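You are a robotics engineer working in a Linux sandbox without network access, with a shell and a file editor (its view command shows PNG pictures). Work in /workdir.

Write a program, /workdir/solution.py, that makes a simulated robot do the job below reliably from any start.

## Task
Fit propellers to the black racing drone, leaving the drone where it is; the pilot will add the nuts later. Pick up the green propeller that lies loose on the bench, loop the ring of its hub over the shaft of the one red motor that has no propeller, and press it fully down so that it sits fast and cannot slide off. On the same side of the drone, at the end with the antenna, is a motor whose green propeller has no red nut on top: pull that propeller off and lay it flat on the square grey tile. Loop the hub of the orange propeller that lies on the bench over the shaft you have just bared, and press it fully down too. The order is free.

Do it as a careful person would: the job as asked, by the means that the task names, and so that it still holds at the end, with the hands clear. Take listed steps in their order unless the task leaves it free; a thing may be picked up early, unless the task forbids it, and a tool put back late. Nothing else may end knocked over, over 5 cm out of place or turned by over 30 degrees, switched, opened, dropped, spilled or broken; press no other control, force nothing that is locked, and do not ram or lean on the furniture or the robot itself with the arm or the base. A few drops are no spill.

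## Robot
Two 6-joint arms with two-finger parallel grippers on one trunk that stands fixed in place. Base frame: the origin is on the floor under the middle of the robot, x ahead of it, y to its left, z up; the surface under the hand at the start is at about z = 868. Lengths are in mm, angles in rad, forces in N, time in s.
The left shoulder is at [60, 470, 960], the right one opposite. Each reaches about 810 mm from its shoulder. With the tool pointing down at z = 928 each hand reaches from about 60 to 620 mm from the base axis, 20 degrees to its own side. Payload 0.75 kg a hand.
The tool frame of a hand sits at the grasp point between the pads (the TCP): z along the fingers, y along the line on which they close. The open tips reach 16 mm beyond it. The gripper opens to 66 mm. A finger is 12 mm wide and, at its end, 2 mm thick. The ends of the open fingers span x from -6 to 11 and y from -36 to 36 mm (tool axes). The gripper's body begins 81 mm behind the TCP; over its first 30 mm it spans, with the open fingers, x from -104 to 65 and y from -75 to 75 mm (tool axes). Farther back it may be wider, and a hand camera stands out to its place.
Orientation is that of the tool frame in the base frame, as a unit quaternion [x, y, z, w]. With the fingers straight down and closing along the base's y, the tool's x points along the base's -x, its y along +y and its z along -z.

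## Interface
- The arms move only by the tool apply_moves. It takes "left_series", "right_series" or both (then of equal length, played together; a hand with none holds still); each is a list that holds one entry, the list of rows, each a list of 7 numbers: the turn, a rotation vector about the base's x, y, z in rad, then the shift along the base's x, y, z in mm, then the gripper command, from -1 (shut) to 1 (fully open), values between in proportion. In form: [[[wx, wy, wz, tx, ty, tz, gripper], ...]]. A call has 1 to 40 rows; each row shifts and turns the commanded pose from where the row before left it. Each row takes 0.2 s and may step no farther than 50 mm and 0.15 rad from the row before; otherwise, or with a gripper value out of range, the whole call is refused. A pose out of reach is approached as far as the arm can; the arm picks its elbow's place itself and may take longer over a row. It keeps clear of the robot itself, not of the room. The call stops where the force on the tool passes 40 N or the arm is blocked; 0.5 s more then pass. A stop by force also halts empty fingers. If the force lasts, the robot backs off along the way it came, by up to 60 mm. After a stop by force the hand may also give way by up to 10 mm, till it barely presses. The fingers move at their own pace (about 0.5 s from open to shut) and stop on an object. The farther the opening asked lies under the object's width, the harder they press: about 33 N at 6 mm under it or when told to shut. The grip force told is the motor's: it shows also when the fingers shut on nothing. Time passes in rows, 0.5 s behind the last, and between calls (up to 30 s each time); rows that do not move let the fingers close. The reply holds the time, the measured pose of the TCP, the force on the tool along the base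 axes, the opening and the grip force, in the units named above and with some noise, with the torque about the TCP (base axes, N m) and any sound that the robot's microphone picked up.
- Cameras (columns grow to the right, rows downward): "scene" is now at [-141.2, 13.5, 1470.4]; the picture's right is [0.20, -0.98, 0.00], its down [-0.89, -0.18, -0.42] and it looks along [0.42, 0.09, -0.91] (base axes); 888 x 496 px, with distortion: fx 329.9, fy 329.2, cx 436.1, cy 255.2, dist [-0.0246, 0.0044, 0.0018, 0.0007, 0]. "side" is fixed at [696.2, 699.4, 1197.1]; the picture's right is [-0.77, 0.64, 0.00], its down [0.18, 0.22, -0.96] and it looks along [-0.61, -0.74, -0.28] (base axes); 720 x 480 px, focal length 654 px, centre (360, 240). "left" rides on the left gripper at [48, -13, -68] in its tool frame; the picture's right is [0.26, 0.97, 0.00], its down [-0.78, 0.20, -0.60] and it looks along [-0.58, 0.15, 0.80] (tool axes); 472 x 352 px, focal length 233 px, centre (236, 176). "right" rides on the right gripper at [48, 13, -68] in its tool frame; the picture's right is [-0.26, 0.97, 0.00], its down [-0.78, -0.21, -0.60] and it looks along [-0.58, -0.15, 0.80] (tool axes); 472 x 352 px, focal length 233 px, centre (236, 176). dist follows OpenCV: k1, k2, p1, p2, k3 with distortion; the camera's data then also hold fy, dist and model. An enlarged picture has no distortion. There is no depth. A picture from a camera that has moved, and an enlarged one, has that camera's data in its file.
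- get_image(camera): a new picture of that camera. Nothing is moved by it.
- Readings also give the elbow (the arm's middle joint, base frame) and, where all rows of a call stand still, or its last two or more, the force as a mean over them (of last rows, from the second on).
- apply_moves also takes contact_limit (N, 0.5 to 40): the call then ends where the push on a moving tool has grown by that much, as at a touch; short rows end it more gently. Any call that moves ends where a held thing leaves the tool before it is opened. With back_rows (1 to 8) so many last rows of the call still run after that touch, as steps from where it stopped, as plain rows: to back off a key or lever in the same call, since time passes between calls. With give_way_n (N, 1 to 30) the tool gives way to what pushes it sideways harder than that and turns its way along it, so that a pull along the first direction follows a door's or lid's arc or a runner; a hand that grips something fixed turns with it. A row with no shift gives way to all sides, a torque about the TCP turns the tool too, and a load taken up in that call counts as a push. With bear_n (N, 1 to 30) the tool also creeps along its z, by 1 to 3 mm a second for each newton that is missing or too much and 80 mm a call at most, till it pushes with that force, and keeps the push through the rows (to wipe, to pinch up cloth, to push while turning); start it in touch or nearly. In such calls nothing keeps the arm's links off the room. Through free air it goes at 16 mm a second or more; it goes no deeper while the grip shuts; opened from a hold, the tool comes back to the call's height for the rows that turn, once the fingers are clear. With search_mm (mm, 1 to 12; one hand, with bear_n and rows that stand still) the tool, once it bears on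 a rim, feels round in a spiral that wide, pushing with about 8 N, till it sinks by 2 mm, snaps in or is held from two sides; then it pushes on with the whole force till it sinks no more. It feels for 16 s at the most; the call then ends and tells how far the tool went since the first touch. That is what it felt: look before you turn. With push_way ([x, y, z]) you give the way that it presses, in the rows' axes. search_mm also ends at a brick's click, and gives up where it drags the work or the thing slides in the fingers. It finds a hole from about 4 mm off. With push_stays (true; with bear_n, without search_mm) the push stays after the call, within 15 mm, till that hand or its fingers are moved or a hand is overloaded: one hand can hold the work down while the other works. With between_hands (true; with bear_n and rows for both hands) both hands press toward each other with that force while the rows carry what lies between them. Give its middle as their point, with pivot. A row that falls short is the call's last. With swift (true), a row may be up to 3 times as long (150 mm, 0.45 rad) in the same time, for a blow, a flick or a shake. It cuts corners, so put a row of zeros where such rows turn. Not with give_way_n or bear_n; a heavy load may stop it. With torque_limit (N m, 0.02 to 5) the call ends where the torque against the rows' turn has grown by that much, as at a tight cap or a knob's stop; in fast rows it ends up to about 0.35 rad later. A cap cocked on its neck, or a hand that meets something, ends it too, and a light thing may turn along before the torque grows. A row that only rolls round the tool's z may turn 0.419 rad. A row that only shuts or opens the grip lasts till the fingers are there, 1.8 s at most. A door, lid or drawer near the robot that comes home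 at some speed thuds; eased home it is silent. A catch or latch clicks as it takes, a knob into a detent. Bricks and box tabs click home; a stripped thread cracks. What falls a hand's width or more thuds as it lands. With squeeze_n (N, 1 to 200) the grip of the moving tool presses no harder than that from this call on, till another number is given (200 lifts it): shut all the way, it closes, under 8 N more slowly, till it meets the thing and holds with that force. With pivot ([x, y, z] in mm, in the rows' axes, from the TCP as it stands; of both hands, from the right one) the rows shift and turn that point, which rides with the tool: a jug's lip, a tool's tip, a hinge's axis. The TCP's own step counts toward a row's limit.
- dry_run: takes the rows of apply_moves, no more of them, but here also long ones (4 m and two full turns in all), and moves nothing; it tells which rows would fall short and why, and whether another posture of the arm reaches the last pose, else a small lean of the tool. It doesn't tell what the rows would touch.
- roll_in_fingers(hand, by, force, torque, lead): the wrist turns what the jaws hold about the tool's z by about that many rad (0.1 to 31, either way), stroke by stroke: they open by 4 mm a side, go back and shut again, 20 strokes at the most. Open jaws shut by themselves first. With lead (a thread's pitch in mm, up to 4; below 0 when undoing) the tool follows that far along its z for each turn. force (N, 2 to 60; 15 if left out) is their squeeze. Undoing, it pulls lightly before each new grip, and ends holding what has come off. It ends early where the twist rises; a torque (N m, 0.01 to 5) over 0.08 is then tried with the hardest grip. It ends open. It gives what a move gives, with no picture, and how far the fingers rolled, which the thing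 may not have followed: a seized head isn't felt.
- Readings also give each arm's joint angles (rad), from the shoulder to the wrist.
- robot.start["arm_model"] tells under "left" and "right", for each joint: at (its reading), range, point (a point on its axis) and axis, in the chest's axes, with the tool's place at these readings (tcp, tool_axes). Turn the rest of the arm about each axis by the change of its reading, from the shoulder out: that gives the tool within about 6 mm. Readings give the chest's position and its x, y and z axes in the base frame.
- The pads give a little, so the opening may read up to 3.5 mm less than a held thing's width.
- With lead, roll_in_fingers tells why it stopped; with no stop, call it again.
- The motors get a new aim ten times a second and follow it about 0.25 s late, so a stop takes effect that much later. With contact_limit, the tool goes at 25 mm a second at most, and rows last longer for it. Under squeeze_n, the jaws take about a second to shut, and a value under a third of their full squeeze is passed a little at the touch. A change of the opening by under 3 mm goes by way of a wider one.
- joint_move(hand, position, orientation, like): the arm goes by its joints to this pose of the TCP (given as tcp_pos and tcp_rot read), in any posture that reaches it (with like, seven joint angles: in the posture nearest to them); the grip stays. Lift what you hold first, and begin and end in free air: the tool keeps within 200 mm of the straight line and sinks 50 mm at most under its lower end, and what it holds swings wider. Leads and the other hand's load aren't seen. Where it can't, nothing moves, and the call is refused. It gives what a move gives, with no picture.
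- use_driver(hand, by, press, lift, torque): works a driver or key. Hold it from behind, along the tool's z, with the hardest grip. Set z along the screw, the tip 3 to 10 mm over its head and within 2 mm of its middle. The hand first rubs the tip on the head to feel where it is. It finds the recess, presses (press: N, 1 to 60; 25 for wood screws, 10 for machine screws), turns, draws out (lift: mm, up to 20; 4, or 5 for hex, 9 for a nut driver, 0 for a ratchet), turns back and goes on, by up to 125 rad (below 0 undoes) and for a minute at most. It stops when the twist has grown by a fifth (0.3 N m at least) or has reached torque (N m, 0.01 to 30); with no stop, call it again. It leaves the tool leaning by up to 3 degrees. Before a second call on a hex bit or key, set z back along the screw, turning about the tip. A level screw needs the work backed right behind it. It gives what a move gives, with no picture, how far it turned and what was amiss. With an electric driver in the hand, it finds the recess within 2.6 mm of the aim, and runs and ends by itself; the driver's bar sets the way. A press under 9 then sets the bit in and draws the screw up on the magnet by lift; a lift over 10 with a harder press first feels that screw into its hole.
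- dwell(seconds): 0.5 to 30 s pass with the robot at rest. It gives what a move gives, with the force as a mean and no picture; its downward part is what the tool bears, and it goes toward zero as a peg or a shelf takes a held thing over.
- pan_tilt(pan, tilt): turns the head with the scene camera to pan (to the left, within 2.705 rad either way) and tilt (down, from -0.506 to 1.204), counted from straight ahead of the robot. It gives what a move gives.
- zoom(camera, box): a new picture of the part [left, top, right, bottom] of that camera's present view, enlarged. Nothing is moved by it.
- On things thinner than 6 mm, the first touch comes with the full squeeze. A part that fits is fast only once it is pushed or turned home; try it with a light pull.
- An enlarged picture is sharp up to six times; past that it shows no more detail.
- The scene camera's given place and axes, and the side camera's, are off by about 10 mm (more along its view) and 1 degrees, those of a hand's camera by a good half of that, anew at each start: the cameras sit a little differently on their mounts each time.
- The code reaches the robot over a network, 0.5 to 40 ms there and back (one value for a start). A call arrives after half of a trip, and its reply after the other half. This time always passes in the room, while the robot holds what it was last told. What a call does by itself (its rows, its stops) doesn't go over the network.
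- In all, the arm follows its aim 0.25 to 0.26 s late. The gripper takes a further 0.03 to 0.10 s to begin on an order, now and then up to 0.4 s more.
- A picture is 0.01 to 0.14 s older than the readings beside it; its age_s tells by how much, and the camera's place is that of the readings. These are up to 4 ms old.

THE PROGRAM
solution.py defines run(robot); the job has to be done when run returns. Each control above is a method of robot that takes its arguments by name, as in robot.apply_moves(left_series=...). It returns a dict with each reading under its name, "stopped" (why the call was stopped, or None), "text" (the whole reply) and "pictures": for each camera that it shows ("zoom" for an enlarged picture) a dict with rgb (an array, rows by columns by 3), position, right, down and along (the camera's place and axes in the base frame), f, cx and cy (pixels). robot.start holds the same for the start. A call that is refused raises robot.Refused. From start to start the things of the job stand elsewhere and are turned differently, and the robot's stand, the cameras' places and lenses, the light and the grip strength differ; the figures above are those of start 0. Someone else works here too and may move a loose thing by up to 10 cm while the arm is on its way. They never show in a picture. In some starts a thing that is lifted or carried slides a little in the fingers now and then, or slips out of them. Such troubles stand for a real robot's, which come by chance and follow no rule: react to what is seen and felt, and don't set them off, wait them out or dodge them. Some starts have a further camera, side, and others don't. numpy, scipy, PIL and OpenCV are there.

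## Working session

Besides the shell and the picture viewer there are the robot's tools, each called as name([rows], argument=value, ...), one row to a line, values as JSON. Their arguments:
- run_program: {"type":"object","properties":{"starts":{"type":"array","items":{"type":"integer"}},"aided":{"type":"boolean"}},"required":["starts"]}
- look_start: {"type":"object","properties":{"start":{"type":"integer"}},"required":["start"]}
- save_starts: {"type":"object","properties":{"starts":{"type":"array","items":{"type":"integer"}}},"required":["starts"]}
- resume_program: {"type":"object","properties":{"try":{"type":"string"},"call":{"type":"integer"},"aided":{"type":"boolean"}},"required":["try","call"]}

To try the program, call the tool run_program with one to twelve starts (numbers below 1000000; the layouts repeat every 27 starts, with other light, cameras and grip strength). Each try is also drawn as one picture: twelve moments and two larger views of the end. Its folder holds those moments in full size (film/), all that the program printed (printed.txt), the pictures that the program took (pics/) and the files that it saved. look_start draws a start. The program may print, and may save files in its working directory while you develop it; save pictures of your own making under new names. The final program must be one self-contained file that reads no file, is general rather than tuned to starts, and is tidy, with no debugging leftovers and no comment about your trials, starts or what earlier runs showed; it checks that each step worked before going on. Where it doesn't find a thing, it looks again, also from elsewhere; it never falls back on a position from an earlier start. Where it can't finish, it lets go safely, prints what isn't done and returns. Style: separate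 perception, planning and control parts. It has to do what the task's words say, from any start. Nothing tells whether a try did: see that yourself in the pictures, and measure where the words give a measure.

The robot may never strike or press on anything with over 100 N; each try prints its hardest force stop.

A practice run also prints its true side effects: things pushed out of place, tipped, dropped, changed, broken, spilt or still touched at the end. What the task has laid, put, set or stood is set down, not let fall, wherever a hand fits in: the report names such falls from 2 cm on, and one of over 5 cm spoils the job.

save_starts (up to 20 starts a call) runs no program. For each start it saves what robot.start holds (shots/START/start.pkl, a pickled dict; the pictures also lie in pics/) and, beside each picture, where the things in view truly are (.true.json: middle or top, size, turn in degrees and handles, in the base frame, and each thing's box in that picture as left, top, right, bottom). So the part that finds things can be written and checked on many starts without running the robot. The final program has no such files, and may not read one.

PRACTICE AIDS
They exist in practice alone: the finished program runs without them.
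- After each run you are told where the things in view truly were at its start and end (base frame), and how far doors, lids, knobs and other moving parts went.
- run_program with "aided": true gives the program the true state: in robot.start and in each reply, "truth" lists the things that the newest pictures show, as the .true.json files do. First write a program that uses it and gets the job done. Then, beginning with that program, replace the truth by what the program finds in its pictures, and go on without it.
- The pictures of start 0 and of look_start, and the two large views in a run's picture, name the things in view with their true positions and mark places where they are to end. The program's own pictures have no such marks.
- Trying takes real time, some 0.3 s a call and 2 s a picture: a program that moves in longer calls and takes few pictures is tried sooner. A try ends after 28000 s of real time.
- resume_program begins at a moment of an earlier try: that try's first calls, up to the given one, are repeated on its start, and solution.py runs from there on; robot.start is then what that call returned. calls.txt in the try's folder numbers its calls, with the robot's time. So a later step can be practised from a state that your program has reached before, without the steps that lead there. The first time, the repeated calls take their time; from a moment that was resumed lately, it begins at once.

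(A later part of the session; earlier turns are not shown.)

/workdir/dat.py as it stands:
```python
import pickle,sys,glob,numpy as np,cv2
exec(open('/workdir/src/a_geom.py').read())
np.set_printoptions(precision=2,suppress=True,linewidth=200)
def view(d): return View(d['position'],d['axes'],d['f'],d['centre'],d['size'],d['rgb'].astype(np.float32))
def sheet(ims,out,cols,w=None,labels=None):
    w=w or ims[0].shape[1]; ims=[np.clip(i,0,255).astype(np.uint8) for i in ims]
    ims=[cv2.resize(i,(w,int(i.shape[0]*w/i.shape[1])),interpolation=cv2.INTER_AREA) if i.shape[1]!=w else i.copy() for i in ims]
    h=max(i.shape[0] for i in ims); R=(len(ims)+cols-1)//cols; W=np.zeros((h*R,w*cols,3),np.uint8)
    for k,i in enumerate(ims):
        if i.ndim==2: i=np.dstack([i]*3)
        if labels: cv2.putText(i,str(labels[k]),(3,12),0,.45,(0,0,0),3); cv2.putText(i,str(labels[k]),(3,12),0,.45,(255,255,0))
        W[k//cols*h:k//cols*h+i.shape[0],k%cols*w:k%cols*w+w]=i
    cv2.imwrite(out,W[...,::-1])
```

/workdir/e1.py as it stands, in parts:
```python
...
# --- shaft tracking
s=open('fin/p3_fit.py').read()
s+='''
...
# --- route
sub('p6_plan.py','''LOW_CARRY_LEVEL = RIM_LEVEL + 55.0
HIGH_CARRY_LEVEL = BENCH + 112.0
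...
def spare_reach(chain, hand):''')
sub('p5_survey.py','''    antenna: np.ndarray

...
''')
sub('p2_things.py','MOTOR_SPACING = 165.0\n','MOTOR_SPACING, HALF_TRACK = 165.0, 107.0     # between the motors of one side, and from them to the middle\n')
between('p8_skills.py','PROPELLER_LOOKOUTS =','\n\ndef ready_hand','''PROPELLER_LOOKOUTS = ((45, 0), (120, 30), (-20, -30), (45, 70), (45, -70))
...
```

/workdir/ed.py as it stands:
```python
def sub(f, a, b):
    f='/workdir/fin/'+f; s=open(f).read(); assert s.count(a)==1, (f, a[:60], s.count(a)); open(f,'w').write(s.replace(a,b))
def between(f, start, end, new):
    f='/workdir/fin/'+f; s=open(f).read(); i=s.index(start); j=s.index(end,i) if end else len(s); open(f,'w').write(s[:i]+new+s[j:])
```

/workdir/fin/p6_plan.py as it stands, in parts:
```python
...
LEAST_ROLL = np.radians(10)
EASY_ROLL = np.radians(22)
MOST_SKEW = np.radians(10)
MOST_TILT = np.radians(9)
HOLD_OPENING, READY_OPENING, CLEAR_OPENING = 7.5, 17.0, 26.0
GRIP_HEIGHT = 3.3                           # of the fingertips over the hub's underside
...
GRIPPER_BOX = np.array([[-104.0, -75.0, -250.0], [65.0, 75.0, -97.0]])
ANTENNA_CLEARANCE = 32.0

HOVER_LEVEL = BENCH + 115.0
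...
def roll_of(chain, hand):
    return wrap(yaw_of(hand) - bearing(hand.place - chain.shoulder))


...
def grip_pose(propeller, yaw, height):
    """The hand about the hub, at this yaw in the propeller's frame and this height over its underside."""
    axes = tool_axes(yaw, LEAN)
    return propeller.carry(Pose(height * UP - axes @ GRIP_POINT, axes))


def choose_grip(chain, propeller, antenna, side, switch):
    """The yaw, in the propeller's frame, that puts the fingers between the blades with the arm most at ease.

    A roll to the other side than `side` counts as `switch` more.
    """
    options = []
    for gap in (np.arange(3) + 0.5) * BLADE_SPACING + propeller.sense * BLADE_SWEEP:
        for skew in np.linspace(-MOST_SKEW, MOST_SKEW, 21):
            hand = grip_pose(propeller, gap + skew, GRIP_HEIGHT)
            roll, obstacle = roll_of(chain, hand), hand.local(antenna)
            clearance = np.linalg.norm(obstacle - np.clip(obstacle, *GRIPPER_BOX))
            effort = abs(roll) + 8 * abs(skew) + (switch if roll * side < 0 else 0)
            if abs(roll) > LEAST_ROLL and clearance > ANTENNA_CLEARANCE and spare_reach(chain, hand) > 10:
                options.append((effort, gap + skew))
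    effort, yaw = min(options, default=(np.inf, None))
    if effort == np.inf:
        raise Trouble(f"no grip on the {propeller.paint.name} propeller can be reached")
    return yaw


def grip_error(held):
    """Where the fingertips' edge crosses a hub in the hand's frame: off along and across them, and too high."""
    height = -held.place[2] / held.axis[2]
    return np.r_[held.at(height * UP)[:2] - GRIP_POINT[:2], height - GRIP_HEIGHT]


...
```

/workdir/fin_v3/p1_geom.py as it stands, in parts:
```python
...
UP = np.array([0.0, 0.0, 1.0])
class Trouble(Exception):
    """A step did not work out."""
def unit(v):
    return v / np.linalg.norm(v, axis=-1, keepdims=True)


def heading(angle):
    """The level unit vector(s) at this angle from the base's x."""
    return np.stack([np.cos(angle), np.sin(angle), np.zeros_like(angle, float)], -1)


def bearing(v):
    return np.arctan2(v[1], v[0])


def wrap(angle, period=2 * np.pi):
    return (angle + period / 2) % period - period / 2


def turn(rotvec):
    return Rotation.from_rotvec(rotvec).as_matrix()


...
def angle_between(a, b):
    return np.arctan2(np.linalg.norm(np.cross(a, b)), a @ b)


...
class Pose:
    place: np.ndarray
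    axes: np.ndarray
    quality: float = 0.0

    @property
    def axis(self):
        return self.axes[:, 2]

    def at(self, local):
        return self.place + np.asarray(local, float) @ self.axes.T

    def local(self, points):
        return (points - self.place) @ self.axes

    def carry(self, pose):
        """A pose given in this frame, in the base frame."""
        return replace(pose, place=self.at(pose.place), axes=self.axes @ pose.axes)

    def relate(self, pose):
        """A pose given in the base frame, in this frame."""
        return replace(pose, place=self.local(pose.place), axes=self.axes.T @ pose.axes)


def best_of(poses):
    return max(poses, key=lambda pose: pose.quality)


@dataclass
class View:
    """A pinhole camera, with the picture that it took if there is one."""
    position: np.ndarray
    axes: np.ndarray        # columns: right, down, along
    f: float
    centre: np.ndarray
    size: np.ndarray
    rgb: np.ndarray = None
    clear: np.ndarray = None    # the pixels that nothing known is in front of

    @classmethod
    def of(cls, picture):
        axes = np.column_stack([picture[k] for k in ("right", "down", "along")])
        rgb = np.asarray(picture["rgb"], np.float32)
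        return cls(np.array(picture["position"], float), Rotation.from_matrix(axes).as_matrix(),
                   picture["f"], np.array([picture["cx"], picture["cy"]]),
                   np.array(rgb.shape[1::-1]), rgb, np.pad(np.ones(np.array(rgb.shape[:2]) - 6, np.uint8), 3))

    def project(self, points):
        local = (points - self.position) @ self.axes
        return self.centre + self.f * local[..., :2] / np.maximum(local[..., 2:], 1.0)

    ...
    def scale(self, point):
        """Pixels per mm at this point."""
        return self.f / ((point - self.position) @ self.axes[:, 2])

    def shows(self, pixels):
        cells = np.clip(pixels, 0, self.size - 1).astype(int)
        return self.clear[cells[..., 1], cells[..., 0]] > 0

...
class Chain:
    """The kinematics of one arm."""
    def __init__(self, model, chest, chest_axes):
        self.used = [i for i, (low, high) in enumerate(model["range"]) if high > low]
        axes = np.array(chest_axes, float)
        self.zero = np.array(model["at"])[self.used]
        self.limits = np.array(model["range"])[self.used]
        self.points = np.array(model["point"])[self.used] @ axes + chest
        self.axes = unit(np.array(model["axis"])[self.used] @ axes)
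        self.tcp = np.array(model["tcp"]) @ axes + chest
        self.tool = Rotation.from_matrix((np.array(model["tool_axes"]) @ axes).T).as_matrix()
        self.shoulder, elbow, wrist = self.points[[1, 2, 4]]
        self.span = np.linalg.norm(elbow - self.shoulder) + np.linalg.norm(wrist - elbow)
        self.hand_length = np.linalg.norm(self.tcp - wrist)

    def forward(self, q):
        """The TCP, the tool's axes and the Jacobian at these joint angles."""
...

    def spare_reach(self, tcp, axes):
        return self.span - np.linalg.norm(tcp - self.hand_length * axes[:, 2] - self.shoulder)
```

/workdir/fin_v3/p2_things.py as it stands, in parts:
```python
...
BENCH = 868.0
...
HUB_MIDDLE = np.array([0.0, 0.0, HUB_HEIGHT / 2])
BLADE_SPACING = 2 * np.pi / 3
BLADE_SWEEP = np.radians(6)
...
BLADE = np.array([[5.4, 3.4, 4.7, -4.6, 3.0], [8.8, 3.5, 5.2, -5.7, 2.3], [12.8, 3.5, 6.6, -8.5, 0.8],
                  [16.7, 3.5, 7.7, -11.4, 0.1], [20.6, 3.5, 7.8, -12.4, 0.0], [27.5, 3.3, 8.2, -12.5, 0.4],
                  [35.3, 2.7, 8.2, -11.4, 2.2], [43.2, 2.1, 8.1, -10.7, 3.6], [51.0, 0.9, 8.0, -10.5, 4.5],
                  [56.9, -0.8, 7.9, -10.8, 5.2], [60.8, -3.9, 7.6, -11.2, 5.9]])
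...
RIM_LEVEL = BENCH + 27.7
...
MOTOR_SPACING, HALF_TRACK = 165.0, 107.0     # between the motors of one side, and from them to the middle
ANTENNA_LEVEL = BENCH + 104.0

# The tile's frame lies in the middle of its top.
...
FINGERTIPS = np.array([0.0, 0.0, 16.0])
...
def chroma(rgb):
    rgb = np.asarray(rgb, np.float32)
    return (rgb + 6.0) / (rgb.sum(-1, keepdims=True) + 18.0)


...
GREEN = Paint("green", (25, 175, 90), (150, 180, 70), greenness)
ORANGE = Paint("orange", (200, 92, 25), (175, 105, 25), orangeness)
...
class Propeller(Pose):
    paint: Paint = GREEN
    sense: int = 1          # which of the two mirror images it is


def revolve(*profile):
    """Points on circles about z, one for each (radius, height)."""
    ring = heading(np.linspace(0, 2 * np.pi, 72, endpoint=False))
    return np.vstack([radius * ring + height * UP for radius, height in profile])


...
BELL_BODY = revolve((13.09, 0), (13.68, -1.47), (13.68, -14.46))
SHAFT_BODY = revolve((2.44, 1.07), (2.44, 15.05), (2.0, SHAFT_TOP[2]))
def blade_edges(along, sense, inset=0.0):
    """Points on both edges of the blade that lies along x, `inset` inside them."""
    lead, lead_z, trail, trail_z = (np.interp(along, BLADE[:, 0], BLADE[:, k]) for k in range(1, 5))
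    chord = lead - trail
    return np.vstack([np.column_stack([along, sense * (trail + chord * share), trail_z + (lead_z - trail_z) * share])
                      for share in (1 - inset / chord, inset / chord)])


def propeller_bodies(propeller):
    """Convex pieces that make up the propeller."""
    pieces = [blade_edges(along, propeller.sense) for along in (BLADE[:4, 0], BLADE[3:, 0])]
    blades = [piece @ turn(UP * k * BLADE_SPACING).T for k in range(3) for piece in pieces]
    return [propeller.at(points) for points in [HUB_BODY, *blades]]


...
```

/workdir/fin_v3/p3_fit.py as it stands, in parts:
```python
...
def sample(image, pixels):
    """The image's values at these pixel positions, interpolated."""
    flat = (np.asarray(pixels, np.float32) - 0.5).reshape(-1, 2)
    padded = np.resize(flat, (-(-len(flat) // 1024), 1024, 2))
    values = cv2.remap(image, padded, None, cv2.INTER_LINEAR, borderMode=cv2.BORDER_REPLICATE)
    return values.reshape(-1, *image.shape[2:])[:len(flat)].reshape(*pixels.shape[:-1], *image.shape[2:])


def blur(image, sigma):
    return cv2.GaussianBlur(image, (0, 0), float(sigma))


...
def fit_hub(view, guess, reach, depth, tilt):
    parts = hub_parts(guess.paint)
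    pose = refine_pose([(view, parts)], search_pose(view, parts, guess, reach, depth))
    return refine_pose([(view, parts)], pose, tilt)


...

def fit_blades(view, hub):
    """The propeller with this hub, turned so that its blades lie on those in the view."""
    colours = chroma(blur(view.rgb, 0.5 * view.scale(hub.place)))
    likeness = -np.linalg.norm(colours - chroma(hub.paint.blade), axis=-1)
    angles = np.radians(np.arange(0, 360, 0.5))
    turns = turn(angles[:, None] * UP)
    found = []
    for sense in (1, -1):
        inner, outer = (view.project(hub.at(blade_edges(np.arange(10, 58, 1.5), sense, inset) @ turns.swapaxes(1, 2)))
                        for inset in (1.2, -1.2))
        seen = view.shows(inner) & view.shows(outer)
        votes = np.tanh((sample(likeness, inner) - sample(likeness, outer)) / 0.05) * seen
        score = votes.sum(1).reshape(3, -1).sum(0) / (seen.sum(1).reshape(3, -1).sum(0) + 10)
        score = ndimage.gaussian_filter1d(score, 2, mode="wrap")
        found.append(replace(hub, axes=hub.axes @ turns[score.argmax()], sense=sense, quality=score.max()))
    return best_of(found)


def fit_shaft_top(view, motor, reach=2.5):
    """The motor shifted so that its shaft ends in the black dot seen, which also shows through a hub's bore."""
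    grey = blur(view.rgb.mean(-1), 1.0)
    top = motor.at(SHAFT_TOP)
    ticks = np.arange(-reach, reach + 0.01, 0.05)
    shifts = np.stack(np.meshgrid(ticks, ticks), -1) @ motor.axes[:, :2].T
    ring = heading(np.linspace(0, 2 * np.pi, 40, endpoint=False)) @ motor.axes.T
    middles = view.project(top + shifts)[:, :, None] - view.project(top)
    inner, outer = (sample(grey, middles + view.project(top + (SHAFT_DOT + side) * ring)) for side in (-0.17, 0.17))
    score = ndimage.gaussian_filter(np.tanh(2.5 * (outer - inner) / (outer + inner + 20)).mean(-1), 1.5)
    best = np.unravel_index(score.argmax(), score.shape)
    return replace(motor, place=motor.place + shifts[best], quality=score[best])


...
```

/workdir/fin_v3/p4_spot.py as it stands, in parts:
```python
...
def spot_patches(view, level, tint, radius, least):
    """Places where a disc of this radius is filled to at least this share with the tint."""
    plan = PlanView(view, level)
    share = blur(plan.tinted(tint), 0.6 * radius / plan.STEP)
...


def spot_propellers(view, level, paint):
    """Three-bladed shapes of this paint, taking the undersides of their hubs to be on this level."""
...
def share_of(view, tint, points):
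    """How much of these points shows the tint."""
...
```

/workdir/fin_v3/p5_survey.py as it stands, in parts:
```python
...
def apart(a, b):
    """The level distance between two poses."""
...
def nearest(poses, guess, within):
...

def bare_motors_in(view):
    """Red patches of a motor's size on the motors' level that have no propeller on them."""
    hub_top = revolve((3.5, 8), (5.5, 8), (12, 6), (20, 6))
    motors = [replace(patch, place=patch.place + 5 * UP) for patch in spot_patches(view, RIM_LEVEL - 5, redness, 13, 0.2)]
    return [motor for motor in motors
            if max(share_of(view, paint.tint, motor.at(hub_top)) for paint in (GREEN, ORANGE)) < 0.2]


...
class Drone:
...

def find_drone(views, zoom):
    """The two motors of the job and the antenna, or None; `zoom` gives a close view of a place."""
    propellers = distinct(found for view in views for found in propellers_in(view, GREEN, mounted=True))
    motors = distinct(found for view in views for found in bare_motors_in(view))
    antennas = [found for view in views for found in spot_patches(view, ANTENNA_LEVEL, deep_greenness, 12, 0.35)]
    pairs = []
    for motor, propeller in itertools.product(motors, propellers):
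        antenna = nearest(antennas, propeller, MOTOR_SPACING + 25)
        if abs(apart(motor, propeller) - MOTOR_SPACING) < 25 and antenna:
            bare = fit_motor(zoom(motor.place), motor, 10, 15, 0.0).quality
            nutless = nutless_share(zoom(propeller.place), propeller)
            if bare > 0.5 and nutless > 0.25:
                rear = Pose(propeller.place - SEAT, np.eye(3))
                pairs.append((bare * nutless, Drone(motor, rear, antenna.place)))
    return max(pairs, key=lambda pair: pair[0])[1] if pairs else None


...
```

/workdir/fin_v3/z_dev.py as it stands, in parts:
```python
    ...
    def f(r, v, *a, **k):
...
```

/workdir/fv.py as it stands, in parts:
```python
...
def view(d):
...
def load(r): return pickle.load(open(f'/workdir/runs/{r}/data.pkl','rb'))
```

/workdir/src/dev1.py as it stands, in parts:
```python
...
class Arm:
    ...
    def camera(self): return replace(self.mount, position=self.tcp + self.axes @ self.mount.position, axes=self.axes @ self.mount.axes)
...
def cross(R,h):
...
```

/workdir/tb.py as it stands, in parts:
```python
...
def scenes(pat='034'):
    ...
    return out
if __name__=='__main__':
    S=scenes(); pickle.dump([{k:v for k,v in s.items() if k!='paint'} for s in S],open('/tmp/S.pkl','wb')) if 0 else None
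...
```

View /workdir/v/a.jpg

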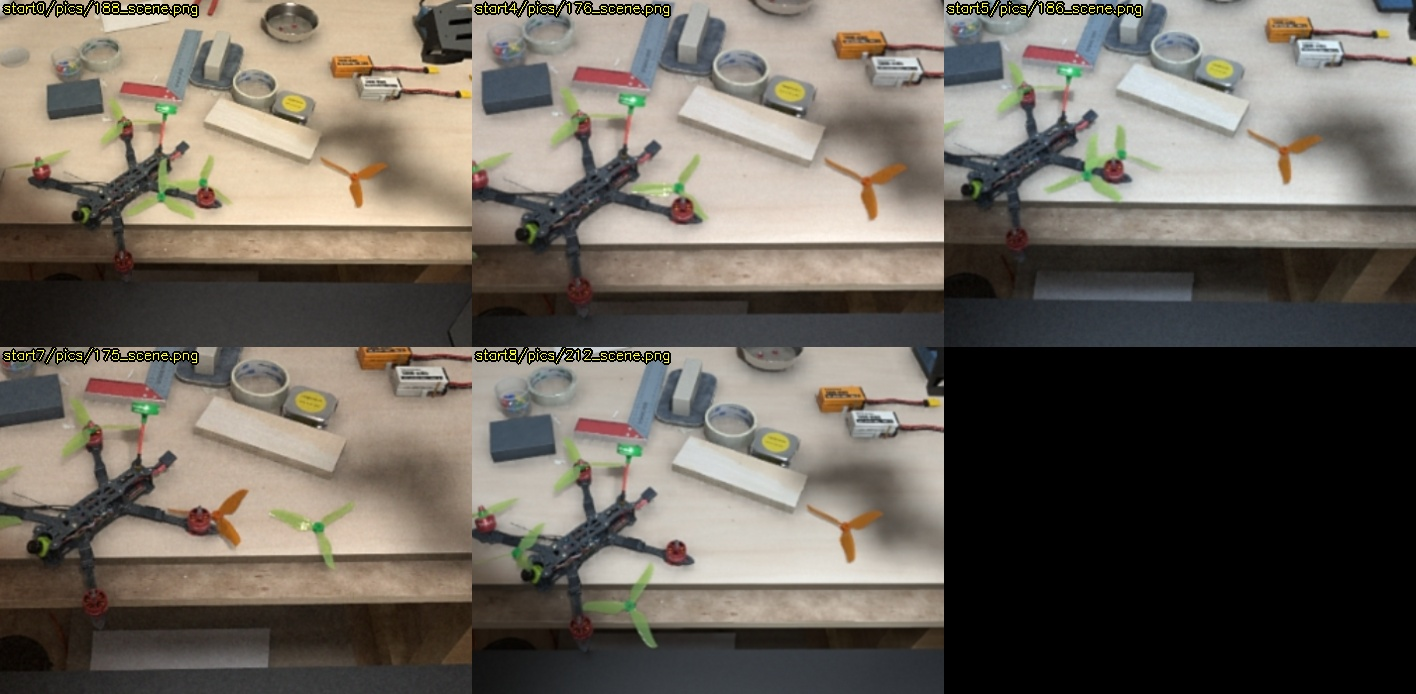

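```bash
cd /workdir; cat > u1.py <<'E'
from tb import *
import fv
def blade_outline(sense, inset):
    tip = [[BLADE[-1,0] - inset, sense*y, 6.7] for y in (-5.5,-6.5,-7.5,-8.5,-9.5)]
    return np.vstack([blade_edges(np.arange(10, 58, 2.5), sense, inset), tip])
def match(view, likeness, middles, axes, sense, inset):
    three = turn(np.arange(3)[:,None]*BLADE_SPACING*UP)
    inner, outer = (view.project(middles[:,None] + (np.vstack(blade_outline(sense, s) @ three.swapaxes(1,2)) - HUB_MIDDLE) @ axes.swapaxes(1,2)) for s in (inset,-inset))
    seen = view.shows(inner) & view.shows(outer)
    votes = np.tanh((sample(likeness, inner) - sample(likeness, outer)) / 0.05) * seen
    return votes.sum(1)/(seen.sum(1)+10)
def fit_leaning(view, hub):
    colours = chroma(blur(view.rgb, 0.6 * view.scale(hub.place)))
    likeness = -np.linalg.norm(colours - chroma(hub.paint.blade), axis=-1)
    middle = hub.at(HUB_MIDDLE); sight = unit(middle - view.position)
    ticks = np.radians(np.arange(-36, 37, 9))
    grid = np.array([(x,y,s,0) for x in ticks for y in ticks if np.hypot(x,y)<0.66 for s in np.radians(np.arange(0,120,2.5))])
    moves = np.array(list(itertools.product((0,-1,1),repeat=4)))*[0.08,0.08,0.022,6]
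    def poses(g): return middle + g[:,3:]*sight, turn(g[:,:3]*[1,1,0]) @ turn(g[:,:3]*[0,0,1])
    found=[]
    for sense in (1,-1):
        sc = match(view, likeness, *poses(grid), sense, 2.2)
        for g in grid[np.argsort(-sc)[:3]]:
            for k in (1,1,.6,.6,.4,.3,.2,.1):
                t = g + k*moves; s = match(view, likeness, *poses(t), sense, 1.0+k*.6) - (t[:,3]/120)**2; g = t[s.argmax()]
            m,a = poses(g[None])
            found.append(replace(hub, place=m[0]-a[0]@HUB_MIDDLE, axes=a[0], sense=sense, quality=s.max()))
    return best_of(found)
def tl(p): return '%5.1f@%4.0f'%(np.degrees(angle_between(p.axis,UP)),np.degrees(bearing(p.axis)))
if __name__=='__main__':
  S=scenes(); ims=[]
  for s in S:
    c=np.array(s['truth']['centre']); G=Pose(c,np.eye(3))
    print(s['run'],c,s['truth']['tilt'],'head',[(p.place[:2].round(),round(p.quality,2)) for p in spot_propellers(s['scene'],BENCH,s['paint']) if apart(p,G)<60])
    for k in (0,3):
        wide,mid,near=s['hand'][k:k+3]
        sp=nearest(spot_propellers(wide,BENCH,s['paint']),G,60)
        if not sp: print('   none'); continue
        hub=fit_hub(near,sp,7,25,.08); t=time.time(); p=fit_leaning(mid,hub); t=time.time()-t
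        flat=fit_blades(mid,hub)
        h2=fit_hub(near,p,4,12,.08); p2=fit_leaning(mid,h2); h3=fit_hub(near,p2,3,6,.08)
        print('   spot %.2f hub %.2f %s flat %.2f | lean %s s%d q%.2f | hub %.2f %s | lean %s q%.2f %s| hub %.2f %s %s'%(sp.quality,hub.quality,tl(hub),flat.quality,tl(p),p.sense,p.quality,h2.quality,tl(h2),tl(p2),p2.quality,p2.place.round(),h3.quality,tl(h3),h3.place.round()),'%.1fs'%t)
E
python u1.py
```

```text
034_start0 [313.  47. 882.] 20 head [(array([317.,  46.]), np.float32(0.81))]
   spot 0.82 hub 0.61   0.3@ 131 flat 0.59 | lean  24.7@ 160 s1 q0.77 | hub 0.76  24.4@ 162 | lean  22.7@ 167 q0.82 [304.  39. 879.]| hub 0.80  22.1@ 170 [304.  39. 875.] 0.3s
   none
034_start2 [422. 179. 881.] 23 head [(array([419., 168.]), np.float32(0.49))]
   spot 0.81 hub 0.57   0.9@  96 flat 0.45 | lean  34.3@  99 s1 q0.74 | hub 0.68  33.4@  99 | lean  27.6@  97 q0.81 [410. 165. 887.]| hub 0.77  27.5@  97 [411. 164. 879.] 0.3s
   spot 0.62 hub 0.36   0.3@-124 flat 0.33 | lean  32.3@ 113 s1 q0.59 | hub 0.45  31.7@ 112 | lean  28.7@  98 q0.77 [405. 168. 884.]| hub 0.67  27.7@  97 [408. 168. 877.] 0.3s
034_start2 [387.  40. 877.] 14 head [(array([375.,  25.]), np.float32(0.79))]
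   spot 0.79 hub 0.68   0.5@-137 flat 0.59 | lean  18.2@ 176 s-1 q0.70 | hub 0.68  17.0@ 177 | lean  14.5@ 179 q0.73 [386.  21. 875.]| hub 0.84  13.8@-176 [387.  22. 868.] 0.3s
   spot 0.81 hub 0.52   0.6@ 171 flat 0.72 | lean   9.2@ 167 s-1 q0.75 | hub 0.74  11.2@ 171 | lean  14.6@ 175 q0.78 [383.  20. 874.]| hub 0.81  14.6@ 173 [385.  22. 869.] 0.3s
034_start4 [237. 301. 865.] 27 head [(array([224., 291.]), np.float32(0.83))]
   spot 0.82 hub 0.57   0.2@-160 flat 0.30 | lean  35.1@-154 s1 q0.47 | hub 0.75  34.5@-154 | lean  31.1@-152 q0.62 [251. 296. 870.]| hub 0.78  31.6@-153 [253. 294. 862.] 0.4s
   none
034_start5 [357.  61. 880.] 17 head [(array([362.,  66.]), np.float32(0.82))]
   spot 0.83 hub 0.55   0.6@ 142 flat 0.70 | lean  21.5@ 157 s1 q0.81 | hub 0.76  20.3@ 157 | lean  17.7@ 156 q0.82 [343.  60. 875.]| hub 0.83  17.1@ 158 [343.  60. 871.] 0.3s
   spot 0.72 hub 0.59   0.7@-177 flat 0.55 | lean  16.8@ 159 s1 q0.79 | hub 0.77  17.2@ 159 | lean  17.8@ 159 q0.80 [340.  60. 875.]| hub 0.77  17.8@ 159 [343.  59. 870.] 0.3s
034_start6 [390. 221. 873.] 6 head [(array([385., 226.]), np.float32(0.78))]
   spot 0.78 hub 0.76   1.4@ 122 flat 0.77 | lean   5.1@  95 s1 q0.76 | hub 0.82   4.6@ 105 | lean   5.4@ 100 q0.76 [386. 212. 876.]| hub 0.82   4.8@ 109 [388. 211. 868.] 0.3s
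   spot 0.34 hub 0.82   2.2@  98 flat 0.75 | lean   4.8@ 108 s1 q0.72 | hub 0.84   4.5@ 104 | lean   5.6@ 116 q0.72 [388. 208. 878.]| hub 0.83   4.9@ 111 [391. 207. 872.] 0.3s
034_start6 [400.  21. 878.] 17 head [(array([392.,  20.]), np.float32(0.79))]
   spot 0.78 hub 0.55   1.2@ 163 flat 0.57 | lean  19.8@ 178 s-1 q0.70 | hub 0.78  18.5@ 180 | lean  16.6@-178 q0.74 [395.   9. 880.]| hub 0.79  16.5@-178 [396.  10. 873.] 0.3s
   spot 0.75 hub 0.51   0.3@-169 flat 0.73 | lean   8.8@ 179 s-1 q0.74 | hub 0.67  10.7@ 178 | lean  18.6@-179 q0.79 [398.   5. 881.]| hub 0.80  17.4@-179 [400.   7. 876.] 0.2s
034_start7 [362. 267. 873.] 0 head [(array([360., 281.]), np.float32(0.66))]
   spot 0.78 hub 0.77   1.4@  60 flat 0.76 | lean   3.3@  66 s1 q0.77 | hub 0.79   2.5@  61 | lean   3.1@  63 q0.77 [350. 262. 869.]| hub 0.78   2.4@  59 [351. 261. 864.] 0.3s
   spot 0.59 hub 0.78   0.5@  52 flat 0.68 | lean   9.3@ 148 s1 q0.69 | hub 0.66   8.4@ 154 | lean   3.7@ 135 q0.70 [350. 265. 866.]| hub 0.75   2.6@ 139 [352. 265. 861.] 0.2s
034_start8 [308. 187. 882.] 26 head [(array([306., 205.]), np.float32(0.37))]
   spot 0.78 hub 0.50   0.6@-150 flat 0.38 | lean  31.0@  51 s1 q0.64 | hub 0.75  29.9@  49 | lean  25.9@  47 q0.76 [300. 181. 894.]| hub 0.86  24.5@  47 [301. 180. 887.] 0.2s
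   none
```

```bash
cd /workdir; python - <<'E'
from fv import *
import pickle
s=pickle.load(open('shots/0/start.pkl','rb'))
ims=[]
for cam in ('side','scene'):
    v=View.of(s['pictures'][cam]); im=np.clip(v.rgb*2.2,0,255).astype(np.uint8); im=cv2.resize(im,None,fx=2,fy=2)
    for n in ('left','right'):
        P=Pose(np.array(s[n+'_tcp_pos']),Rotation.from_quat(s[n+'_tcp_rot']).as_matrix())
        c=np.array([(x,y,z) for x in (-104,65) for y in (-75,75) for z in (-81,-111)],float); px=v.project(P.at(c))*2
        for i in range(8):
            for j in range(i):
                if (c[i]!=c[j]).sum()==1: cv2.line(im,tuple(px[i].astype(int).tolist()),tuple(px[j].astype(int).tolist()),(255,0,0) if c[i,0]==c[j,0]==-104 else (0,255,0),1)
    ims.append(im[:520,300:1100] if cam=='side' else im[:520,700:1500])
cv2.imwrite('v/a.jpg',np.hstack(ims)[...,::-1])
E
```

```text
(no output)
```

View /workdir/v/a.jpg

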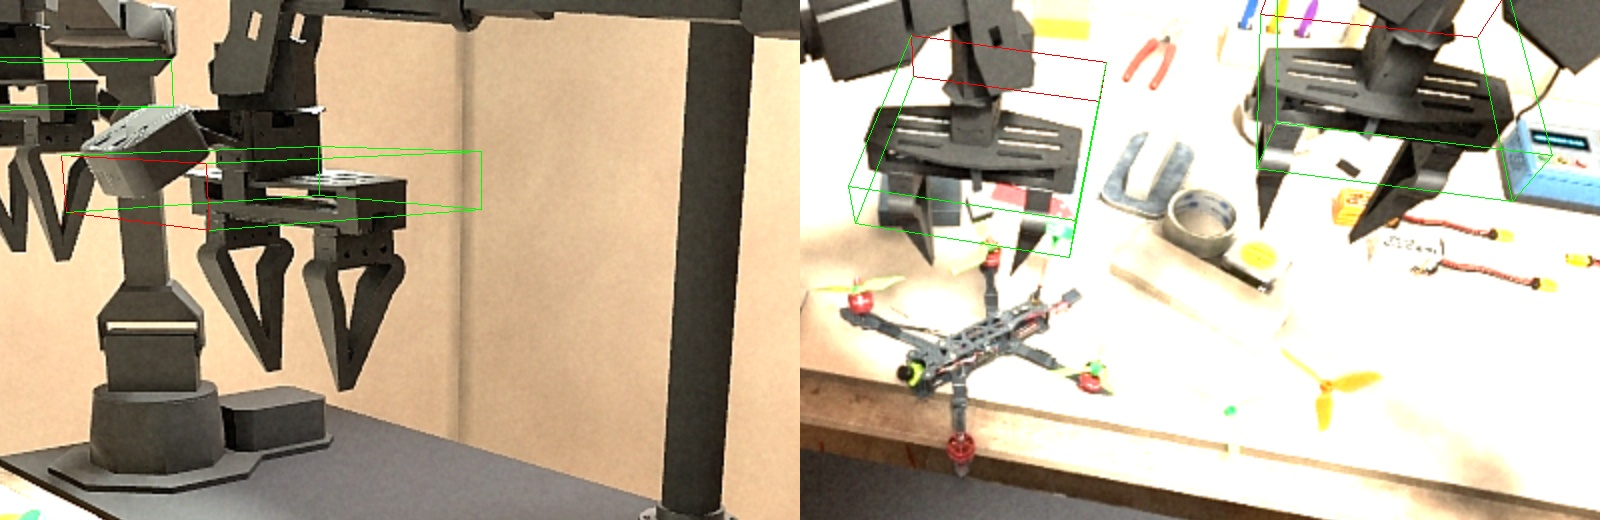

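```bash
cd /workdir; python - <<'E'
from ed import *
between('p3_fit.py','def fit_blades(view, hub):','def fit_shaft_top','''def blade_matcher(view, hub):
    """A function that tells how well propellers of this hub's paint, in given poses, lie on the blades in the view."""
    colours = chroma(blur(view.rgb, 0.5 * view.scale(hub.place)))
    likeness = -np.linalg.norm(colours - chroma(hub.paint.blade), axis=-1)

    def match(middles, axes, sense, inset):
        inner, outer = (view.project(middles[:, None] + (blade_outlines(sense, side) - HUB_MIDDLE) @ axes.swapaxes(1, 2))
                        for side in (inset, -inset))
        seen = view.shows(inner) & view.shows(outer)
        votes = np.tanh((sample(likeness, inner) - sample(likeness, outer)) / 0.05) * seen
        return votes.sum(1) / (seen.sum(1) + 8)
    return match


def fit_blades(view, hub):
    """The propeller with this hub, turned so that its blades lie on those in the view."""
    match, found = blade_matcher(view, hub), []
    axes = hub.axes @ turn(np.radians(np.arange(0, 120, 0.5))[:, None] * UP)
    for sense in (1, -1):
        score = ndimage.gaussian_filter1d(match(hub.at([HUB_MIDDLE]), axes, sense, 1.2), 2, mode="wrap")
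        found.append(replace(hub, axes=axes[score.argmax()], sense=sense, quality=score.max()))
    return best_of(found)


def fit_lean(view, hub):
    """The propeller about this hub, leant and turned so that its blades lie on those in the view."""
    match, middle, found = blade_matcher(view, hub), hub.at(HUB_MIDDLE), []

    def poses(trials):
        """Middles and axes for rows of: lean about x and y, turn, shift along the line of sight."""
        return (middle + trials[:, 3:] * unit(middle - view.position),
                turn(trials[:, :3] * [1, 1, 0]) @ turn(trials[:, :3] * UP))

    leans = [lean for lean in itertools.product(range(-36, 37, 9), repeat=2) if np.hypot(*lean) < 38]
    grid = np.radians([(*lean, angle, 0) for lean in leans for angle in np.arange(0, 120, 2.5)])
    moves = np.array(list(itertools.product((0, -1, 1), repeat=4))) * [0.08, 0.08, 0.022, 6]
    for sense in (1, -1):
        for best in grid[np.argsort(-match(*poses(grid), sense, 2.2))[:3]]:
            for stride in (1, 1, 0.6, 0.6, 0.4, 0.3, 0.2, 0.1):
                trials = best + stride * moves
                score = match(*poses(trials), sense, 1.0 + 0.6 * stride) - (trials[:, 3] / 120) ** 2
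                best = trials[score.argmax()]
            (place,), (axes,) = poses(best[None])
            found.append(replace(hub, place=place - axes @ HUB_MIDDLE, axes=axes, sense=sense, quality=score.max()))
    return best_of(found)


def fit_propeller(near, wide, guess):
    """A propeller that lies flat or leans on something, from a near view of its hub and a wide one of its blades."""
    hub = fit_hub(near, guess, 7, 25, 0.08)
    flat = leaning = fit_blades(wide, hub)
    leaning_hub = hub
    for _ in range(3):
        leaning = fit_lean(wide, leaning_hub)
        leaning_hub = fit_hub(near, leaning, 4, 12, 0.08)
    if leans(leaning_hub) and leaning_hub.quality + leaning.quality > hub.quality + flat.quality + 0.05:
        hub, flat = leaning_hub, leaning
    return replace(flat, place=hub.place, quality=min(hub.quality, 1.5 * flat.quality))


''')
sub('p3_fit.py','''    leans = [lean for lean in itertools.product(range(-36, 37, 9), repeat=2) if np.hypot(*lean) < 38]
    grid = np.radians([(*lean, angle, 0) for lean in leans for angle in np.arange(0, 120, 2.5)])''','''    tilts = [tilt for tilt in itertools.product(range(-36, 37, 9), repeat=2) if np.hypot(*tilt) < 38]
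    grid = np.radians([(*tilt, angle, 0) for tilt in tilts for angle in np.arange(0, 120, 2.5)])''')
sub('p2_things.py','''def propeller_bodies(propeller):''','''def blade_outlines(sense, inset):
    """Points round all three blades, `inset` inside their edges."""
    tip = [(BLADE[-1, 0] - inset, sense * offset, 6.7) for offset in np.linspace(-5.5, -9.5, 5)]
    blade = np.vstack([blade_edges(np.arange(10, 58, 2.0), sense, inset), tip])
    return np.vstack([blade @ turn(UP * k * BLADE_SPACING).T for k in range(3)])


def leans(propeller):
    return angle_between(propeller.axis, UP) > np.radians(7)


def propeller_bodies(propeller):''')
E
cat > u2.py <<'E'
from tb import *
from u1 import tl
s=pickle.load(open('shots/0/start.pkl','rb')); print(np.degrees(Chain(s['arm_model']['left'],s['chest position'],s['chest axes']).limits).T, s['arm_model']['left']['axis'])
def gaps(view,p):
    g=(np.arange(3)+.5)*BLADE_SPACING-p.sense*BLADE_SWEEP
    return np.array([share_of(view,redness,p.at(np.vstack([r*heading(a+np.radians(np.linspace(-20,20,9)))-d*UP for r in (9,11,13) for d in (1,6)]))) for a in g])
for s in scenes():
    G=Pose(np.array(s['truth']['centre']),np.eye(3)); wide,mid,near=s['hand'][:3]
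    sp=nearest(spot_propellers(wide,BENCH,s['paint']),G,60); p=fit_propeller(near,mid,sp); print(s['truth']['tilt'],tl(p),'%.2f'%p.quality,p.place.round(),gaps(mid,p))
for r in sorted(glob.glob('runs/03[01]_*')):
    D=load(r[5:]); K=list(D); out=[]
    for a,b in zip(K,K[1:]):
        if 'hub' in a and 'blades' in b and D[a]['args'][:2]==(7,25):
            g=D[a]['guess']; G=Propeller(g['place'],g['pax'],0,dict(green=GREEN,orange=ORANGE)[g['paint']])
            near,mid=view(D[a]),view(D[b]); p=fit_propeller(near,mid,G); l=fit_lean(mid,p)
            d=np.degrees(wrap(bearing(p.axes[:,0])-bearing(D[b]['pax'][:,0]),BLADE_SPACING))
            out.append('%s%s z%.0f %.0f(%.0f) d%.0f q%.2f r%.2f'%(g['paint'][0],'' if p.sense==D[b]['sense'] else '!',p.place[2]-BENCH,np.degrees(angle_between(p.axis,UP)),np.degrees(angle_between(l.axis,UP)),d,p.quality,gaps(mid,p).min()))
    print(r[9:],' | '.join(out))
E
python u2.py
```

```text
[[-175. -104.    2. -175. -105. -175.]
 [ 175.   70.  178.  175.  126.  175.]] [[0.0, 0.0, -1.0], [0.8684, 0.4959, 0.0], [0.0, 0.0, 0.0], [0.8684, 0.4959, 0.0], [-0.4944, 0.8659, -0.0762], [0.8684, 0.4958, -0.0007], [0.0063, -0.0096, 0.9999]]
20  23.2@ 167 0.80 [304.  39. 875.] [0. 0. 0.]
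23  29.0@  96 0.76 [411. 164. 879.] [0. 0. 0.]
14  14.8@ 179 0.84 [387.  22. 868.] [0. 0. 0.]
27  31.4@-152 0.78 [253. 294. 862.] [0. 0. 0.]
17  18.3@ 157 0.82 [343.  60. 871.] [0. 0. 0.]
6   1.4@ 122 0.76 [388. 211. 867.] [0. 0. 0.]
17  17.1@-179 0.79 [396.  10. 872.] [0. 0. 0.]
0   1.4@  60 0.77 [351. 261. 863.] [0. 0. 0.]
26  25.8@  46 0.86 [301. 180. 887.] [0. 0. 0.]
start14 g z-2 1(2) d0 q0.72 r0.00 | g z30 1(4) d0 q0.69 r0.34 | o z-2 2(2) d1 q0.60 r0.00
start15 g z-6 1(2) d-0 q0.78 r0.00 | g z30 0(2) d0 q0.75 r0.32 | o z-9 1(1) d1 q0.57 r0.00
start16 g z-0 2(3) d-0 q0.79 r0.00 | g z26 2(5) d0 q0.77 r0.38 | o z-4 1(3) d1 q0.62 r0.00
start17 g z-5 1(3) d-0 q0.88 r0.00 | g z28 3(6) d0 q0.76 r0.46 | o z-5 1(3) d0 q0.61 r0.00
start18 g z2 1(3) d0 q0.76 r0.00 | g z26 1(4) d0 q0.68 r0.45 | o z1 1(4) d0 q0.60 r0.00
start19 g z-2 1(2) d0 q0.77 r0.00 | g z27 0(3) d0 q0.75 r0.51 | o z-3 1(2) d1 q0.63 r0.00
start20 g z-5 1(3) d0 q0.79 r0.00 | g z26 3(6) d1 q0.78 r0.31 | o z-8 1(1) d1 q0.65 r0.00 | o z23 1(4) d0 q0.45 r0.32 | o z25 1(2) d0 q0.49 r0.40 | o z23 1(1) d1 q0.48 r0.32 | o z23 1(2) d0 q0.51 r0.31 | o z23 1(3) d0 q0.53 r0.32
start21 g z-2 1(2) d-0 q0.78 r0.00 | g z-1 1(2) d-0 q0.81 r0.00 | g z28 2(10) d0 q0.74 r0.54 | o z-5 0(0) d0 q0.69 r0.00
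start22 g z-2 0(4) d0 q0.73 r0.00 | g z34 2(3) d0 q0.75 r0.47 | o z-2 0(3) d1 q0.60 r0.00
start23 g z4 1(6) d0 q0.70 r0.00 | g z30 1(2) d0 q0.73 r0.42 | o z5 1(7) d0 q0.57 r0.00 | o z33 8(8) d-1 q0.55 r0.00 | o z28 9(9) d-1 q0.54 r0.00 | o z33 8(8) d-1 q0.58 r0.00 | o z28 10(10) d-2 q0.53 r0.00 | o z32 2(6) d1 q0.55 r0.00
```

```bash
cd /workdir; python - <<'E'
from ed import *
sub('p1_geom.py','''        self.span = np.linalg.norm(elbow - self.shoulder) + np.linalg.norm(wrist - elbow)
''','''        self.upper_arm, self.forearm = np.linalg.norm([elbow - self.shoulder, wrist - elbow], axis=1)
''')
between('p1_geom.py','    def spare_reach(self, tcp, axes):',None,'''    def wrist_at(self, tcp, axes):
        return tcp - self.hand_length * axes[:, 2] - self.shoulder

    def spare_reach(self, tcp, axes):
        return self.upper_arm + self.forearm - np.linalg.norm(self.wrist_at(tcp, axes))

    def wrist_angles(self, tcp, axes):
        """How far the wrist is bent, and how far it is rolled from the one roll that it cannot pass."""
        wrist = self.wrist_at(tcp, axes)
        reach = np.linalg.norm(wrist)
        dip = np.arccos(min(1.0, (reach ** 2 + self.forearm ** 2 - self.upper_arm ** 2) / (2 * reach * self.forearm)))
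        forearm = turn(unit(np.cross(UP, wrist)) * dip) @ unit(wrist) @ axes
        return np.arccos(forearm[2]), bearing(forearm)
''')
sub('p2_things.py','''def leans(propeller):''','''def gap_angles(propeller):
    """The directions in which the blades leave most room near the hub."""
    return (np.arange(3) + 0.5) * BLADE_SPACING + propeller.sense * BLADE_SWEEP


def leans(propeller):''')
sub('p5_survey.py','''def bare_motors_in(view):
    """Red patches of a motor's size on the motors' level that have no propeller on them."""
    hub_top = revolve((3.5, 8), (5.5, 8), (12, 6), (20, 6))
    motors = [replace(patch, place=patch.place + 5 * UP) for patch in spot_patches(view, RIM_LEVEL - 5, redness, 13, 0.2)]
    return [motor for motor in motors
''','''def is_on_shaft(view, propeller):
    """Whether a view from above shows a red bell in all three gaps between the blades."""
    fans = [heading(gap + np.radians(np.arange(-20, 21, 5))) for gap in gap_angles(propeller)]
    patches = [np.vstack([radius * fan - depth * UP for radius in (9, 11, 13) for depth in (1, 6)]) for fan in fans]
    return min(share_of(view, redness, propeller.at(patch)) for patch in patches) > 0.12


def motors_in(view):
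    """Red patches of a motor's size on the motors' level."""
    return [replace(patch, place=patch.place + 5 * UP) for patch in spot_patches(view, RIM_LEVEL - 5, redness, 13, 0.2)]


def bare_motors_in(view):
    hub_top = revolve((3.5, 8), (5.5, 8), (12, 6), (20, 6))
    return [motor for motor in motors_in(view)
''')
between('p5_survey.py','    @property\n    def middle(self):','def find_drone','''    @property
    def across(self):
        """From the side of the job's two motors to the far side."""
        across = unit(np.cross(UP, self.rear.place - self.front.place))
        return across * np.sign(across @ (self.antenna - self.rear.place))

    @property
    def middle(self):
        return (self.front.place + self.rear.place) / 2 + HALF_TRACK * self.across

    @property
    def motors(self):
        return [replace(motor, place=motor.place + far * self.across)
                for far in (0, 2 * HALF_TRACK) for motor in (self.front, self.rear)]

    @property
    def high_points(self):
        """Points on the motors and on the top of the body."""
        along = unit(self.front.place - self.rear.place)
        body = [self.middle + x * along + y * self.across + BODY_TOP * UP
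                for x in np.linspace(-BODY_LENGTH, BODY_LENGTH, 25) / 2 for y in (-BODY_WIDTH / 2, 0, BODY_WIDTH / 2)]
        return np.vstack([body, *(motor.at(part[::4]) for motor in self.motors for part in (BELL_BODY, SHAFT_BODY))])

    def as_seen_in(self, view):
        """The drone shifted to where this view shows the motor nearest to the camera."""
        below = Pose(view.position, np.eye(3))
        for seen in sorted(motors_in(view), key=lambda seen: apart(seen, below)):
            motor = nearest(self.motors, seen, 35)
            if motor:
                shift = seen.place - motor.place
                return Drone(*(replace(own, place=own.place + shift) for own in (self.front, self.rear)),
                             self.antenna + shift)
        return self


''')
sub('p2_things.py','''ANTENNA_LEVEL = BENCH + 104.0
''','''BODY_LENGTH, BODY_WIDTH, BODY_TOP = 180.0, 36.0, 11.0
ANTENNA_LEVEL = BENCH + 104.0
''')
between('p6_plan.py','def choose_grip(','def grip_error','''def box_distance(points, box):
    return np.linalg.norm(points - np.clip(points, *box), axis=-1)


def clearance(hand, points, floor):
    """How far the gripper, ready to grasp, keeps from these points and its body from the floor."""
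    local = hand.local(points)
    back = np.clip(-local[:, 2], 0, 60)
    fingers = np.max([-local[:, 0] - 5 - 0.39 * back, local[:, 0] - 5 - 0.195 * back, local[:, 2],
                      abs(local[:, 1]) - READY_OPENING / 2 - 1.5 - 0.46 * back], axis=0)
    corners = np.vstack([list(itertools.product(*box.T)) for box in GRIPPER_PARTS])
    body = min(hand.at(corners)[:, 2].min() - floor, *(box_distance(local, box).min() for box in GRIPPER_PARTS))
    return min(fingers.min(), body / 2 - 2)


def wrist_allows(chain, hand):
    bend, wrist_roll = chain.wrist_angles(hand.at(-FINGERTIPS), hand.axes)
    roll = roll_of(chain, hand)
    return (WRIST_BENDS[0] < bend < WRIST_BENDS[1] and min(abs(roll), abs(wrist_roll)) > LEAST_ROLL
            and abs(wrap(roll - wrist_roll)) < 1.2 and (roll * wrist_roll > 0 or abs(roll) > 2))


def choose_grip(chain, propeller, drone, side, switch):
    """The yaw, in the propeller's frame, that puts the fingers between the blades, clear of the drone and at ease.

    A roll to the other side than `side` counts as `switch` more.
    """
    options, points = [], drone.high_points
    for gap, skew in itertools.product(gap_angles(propeller), np.linspace(-MOST_SKEW, MOST_SKEW, 21)):
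        hand = grip_pose(propeller, gap + skew, GRIP_HEIGHT)
        roll = roll_of(chain, hand)
        room = np.inf if propeller.mounted else clearance(hand, points, min(BENCH, propeller.place[2]))
        effort = abs(roll) + 8 * abs(skew) + (switch if roll * side < 0 else 0) + 0.5 * max(0.0, 4 - room)
        if (wrist_allows(chain, hand) and spare_reach(chain, hand) > 10 and room > -3
                and box_distance(hand.local(drone.antenna), GRIPPER_BOX) > ANTENNA_CLEARANCE):
            options.append((effort, gap + skew))
    effort, yaw = min(options, default=(np.inf, None))
    if effort == np.inf:
        raise Trouble(f"no grip on the {propeller.paint.name} propeller can be reached")
    return yaw


''')
sub('p6_plan.py','''ANTENNA_CLEARANCE = 32.0
''','''GRIPPER_PARTS = np.array([[[-40.0, -75.0, -250.0], [65.0, 75.0, -97.0]], [[-104.0, -25.0, -250.0], [0.0, 25.0, -120.0]]])
ANTENNA_CLEARANCE = 32.0
''')
sub('p6_plan.py','''MOST_SKEW =''','''WRIST_BENDS = np.radians([10, 120])
MOST_SKEW =''')
sub('p2_things.py','''    sense: int = 1          # which of the two mirror images it is
''','''    sense: int = 1          # which of the two mirror images it is
    mounted: bool = False   # whether it is on a shaft
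''')
E
cat > u3.py <<'E'
from tb import *
from u1 import tl
st=pickle.load(open('shots/0/start.pkl','rb')); C={n:Chain(st['arm_model'][n],st['chest position'],st['chest axes']) for n in ('left','right')}
c=C['left']; q=c.zero+[.1,.1,.1,.3,-.4,1.5]; print(q, c.wrist_angles(*c.forward(q)[:2]))
off={0:(0,0),1:(50,50),2:(100,0),3:(50,0)}
def show(p,dr,arm):
    ch=C[arm]; out=[]
    for g in gap_angles(p):
        h=grip_pose(p,g,GRIP_HEIGHT); b,r=np.degrees(ch.wrist_angles(h.at(-FINGERTIPS),h.axes))
        out.append('roll %.0f/%.0f bend %.0f room %.0f ant %.0f reach %.0f'%(np.degrees(roll_of(ch,h)),r,b,clearance(h,dr.high_points,min(BENCH,p.place[2])),box_distance(h.local(dr.antenna),GRIPPER_BOX),spare_reach(ch,h)))
    try: y=choose_grip(ch,p,dr,1 if arm=='left' else -1,.7); ch_='%.0f'%np.degrees(roll_of(ch,grip_pose(p,y,3)))
    except Trouble: ch_='NONE'
    print('  ',arm[0],ch_,' | '.join(out))
for s in scenes():
    G=Pose(np.array(s['truth']['centre']),np.eye(3)); wide,mid,near=s['hand'][:3]; o=np.r_[off[int(s['run'][9:])%4],0]
    sp=nearest(spot_propellers(wide,BENCH,s['paint']),G,60); p=fit_propeller(near,mid,sp)
    d0=Drone(Pose(np.array([183,89,RIM_LEVEL])+o,np.eye(3)),Pose(np.array([298,-30,RIM_LEVEL])+o,np.eye(3)),np.array([415,30,972.])+o); dr=d0.as_seen_in(wide)
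    print(s['run'],tl(p),p.place.round(),'shift',(dr.front.place-d0.front.place).round())
    show(p,dr,'left' if 'rear' in s['truth']['name'] else 'right')
print(d0.middle,[m.place.round() for m in d0.motors])
E
python u3.py
```

```text
[1.15 0.37 1.33 0.3  1.26 2.55] (np.float64(1.2593038443480218), np.float64(-0.5911483062877725))
034_start0  23.2@ 167 [304.  39. 875.] shift [9. 7. 0.]
   l 126 roll 126/156 bend 89 room 9 ant 109 reach 70 | roll -114/-124 bend 68 room 10 ant 3 reach 106 | roll 10/94 bend 24 room -1 ant 122 reach 252
034_start2  29.0@  96 [411. 164. 879.] shift [7. 2. 0.]
   l NONE roll 146/143 bend 75 room -7 ant 51 reach 108 | roll -89/-150 bend 71 room -7 ant 158 reach 161 | roll 24/-108 bend 6 room -12 ant 184 reach 292
034_start2  14.8@ 179 [387.  22. 868.] shift [ 2. -3.  0.]
   r -18 roll 104/109 bend 95 room 6 ant 0 reach 4 | roll -136/-141 bend 116 room -2 ant 92 reach -52 | roll -18/-58 bend 33 room 8 ant 125 reach 133
034_start4  31.4@-152 [253. 294. 862.] shift [ 3. 24.  0.]
   l -87 roll 155/-160 bend 82 room -2 ant 108 reach 247 | roll -87/-88 bend 38 room 34 ant 230 reach 363 | roll 40/133 bend 63 room -14 ant 257 reach 400
034_start5  18.3@ 157 [343.  60. 871.] shift [-6.  6.  0.]
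   l NONE roll -124/-136 bend 76 room 5 ant 0 reach 85 | roll -2/84 bend 9 room 3 ant 92 reach 254 | roll 117/146 bend 81 room -7 ant 100 reach 85
034_start6   1.4@ 122 [388. 211. 867.] shift [1. 7. 0.]
   l -66 roll 164/168 bend 99 room -8 ant 38 reach 79 | roll -76/-111 bend 61 room -6 ant 154 reach 193 | roll 44/86 bend 40 room -7 ant 154 reach 248
034_start6  17.1@-179 [396.  10. 872.] shift [-3.  3.  0.]
   r -31 roll 100/109 bend 84 room -4 ant 7 reach 22 | roll -140/-146 bend 116 room 3 ant 78 reach -46 | roll -22/-69 bend 34 room -3 ant 134 reach 139
034_start7   1.4@  60 [351. 261. 863.] shift [-6. 15.  0.]
   l 24 roll 144/155 bend 87 room -13 ant 54 reach 147 | roll -96/-128 bend 70 room -10 ant 172 reach 209 | roll 24/63 bend 24 room 16 ant 184 reach 327
034_start8  25.8@  46 [301. 180. 887.] shift [15.  2.  0.]
   l -27 roll -142/-174 bend 99 room 5 ant 66 reach 123 | roll -27/-91 bend 50 room 6 ant 193 reach 299 | roll 95/100 bend 63 room -1 ant 122 reach 201
[317.44 103.86 895.7 ] [array([183.,  89., 896.]), array([298., -30., 896.]), array([337., 238., 896.]), array([452., 119., 896.])]
```

```bash
cd /workdir; cat > u4.py <<'E'
from tb import *
off={0:(0,0),1:(50,50),2:(100,0),3:(50,0)}; ims=[]
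for s in [scenes()[k] for k in (0,2,5,8)]:
    wide=s['hand'][0]; o=np.r_[off[int(s['run'][9:])%4],0]
    d0=Drone(Pose(np.array([183,89,RIM_LEVEL])+o,np.eye(3)),Pose(np.array([298,-30,RIM_LEVEL])+o,np.eye(3)),np.array([415,30,972.])+o); dr=d0.as_seen_in(wide)
    im=cv2.resize(np.clip(wide.rgb*1.4,0,255).astype(np.uint8),None,fx=1.5,fy=1.5)
    for p in wide.project(dr.high_points)*1.5: cv2.circle(im,tuple(np.clip(p,-99,2000).astype(int).tolist()),1,(0,255,255),-1)
    ims.append(im)
sheet(ims,'v/a.jpg',2,700)
E
python u4.py
```

```text
(no output)
```

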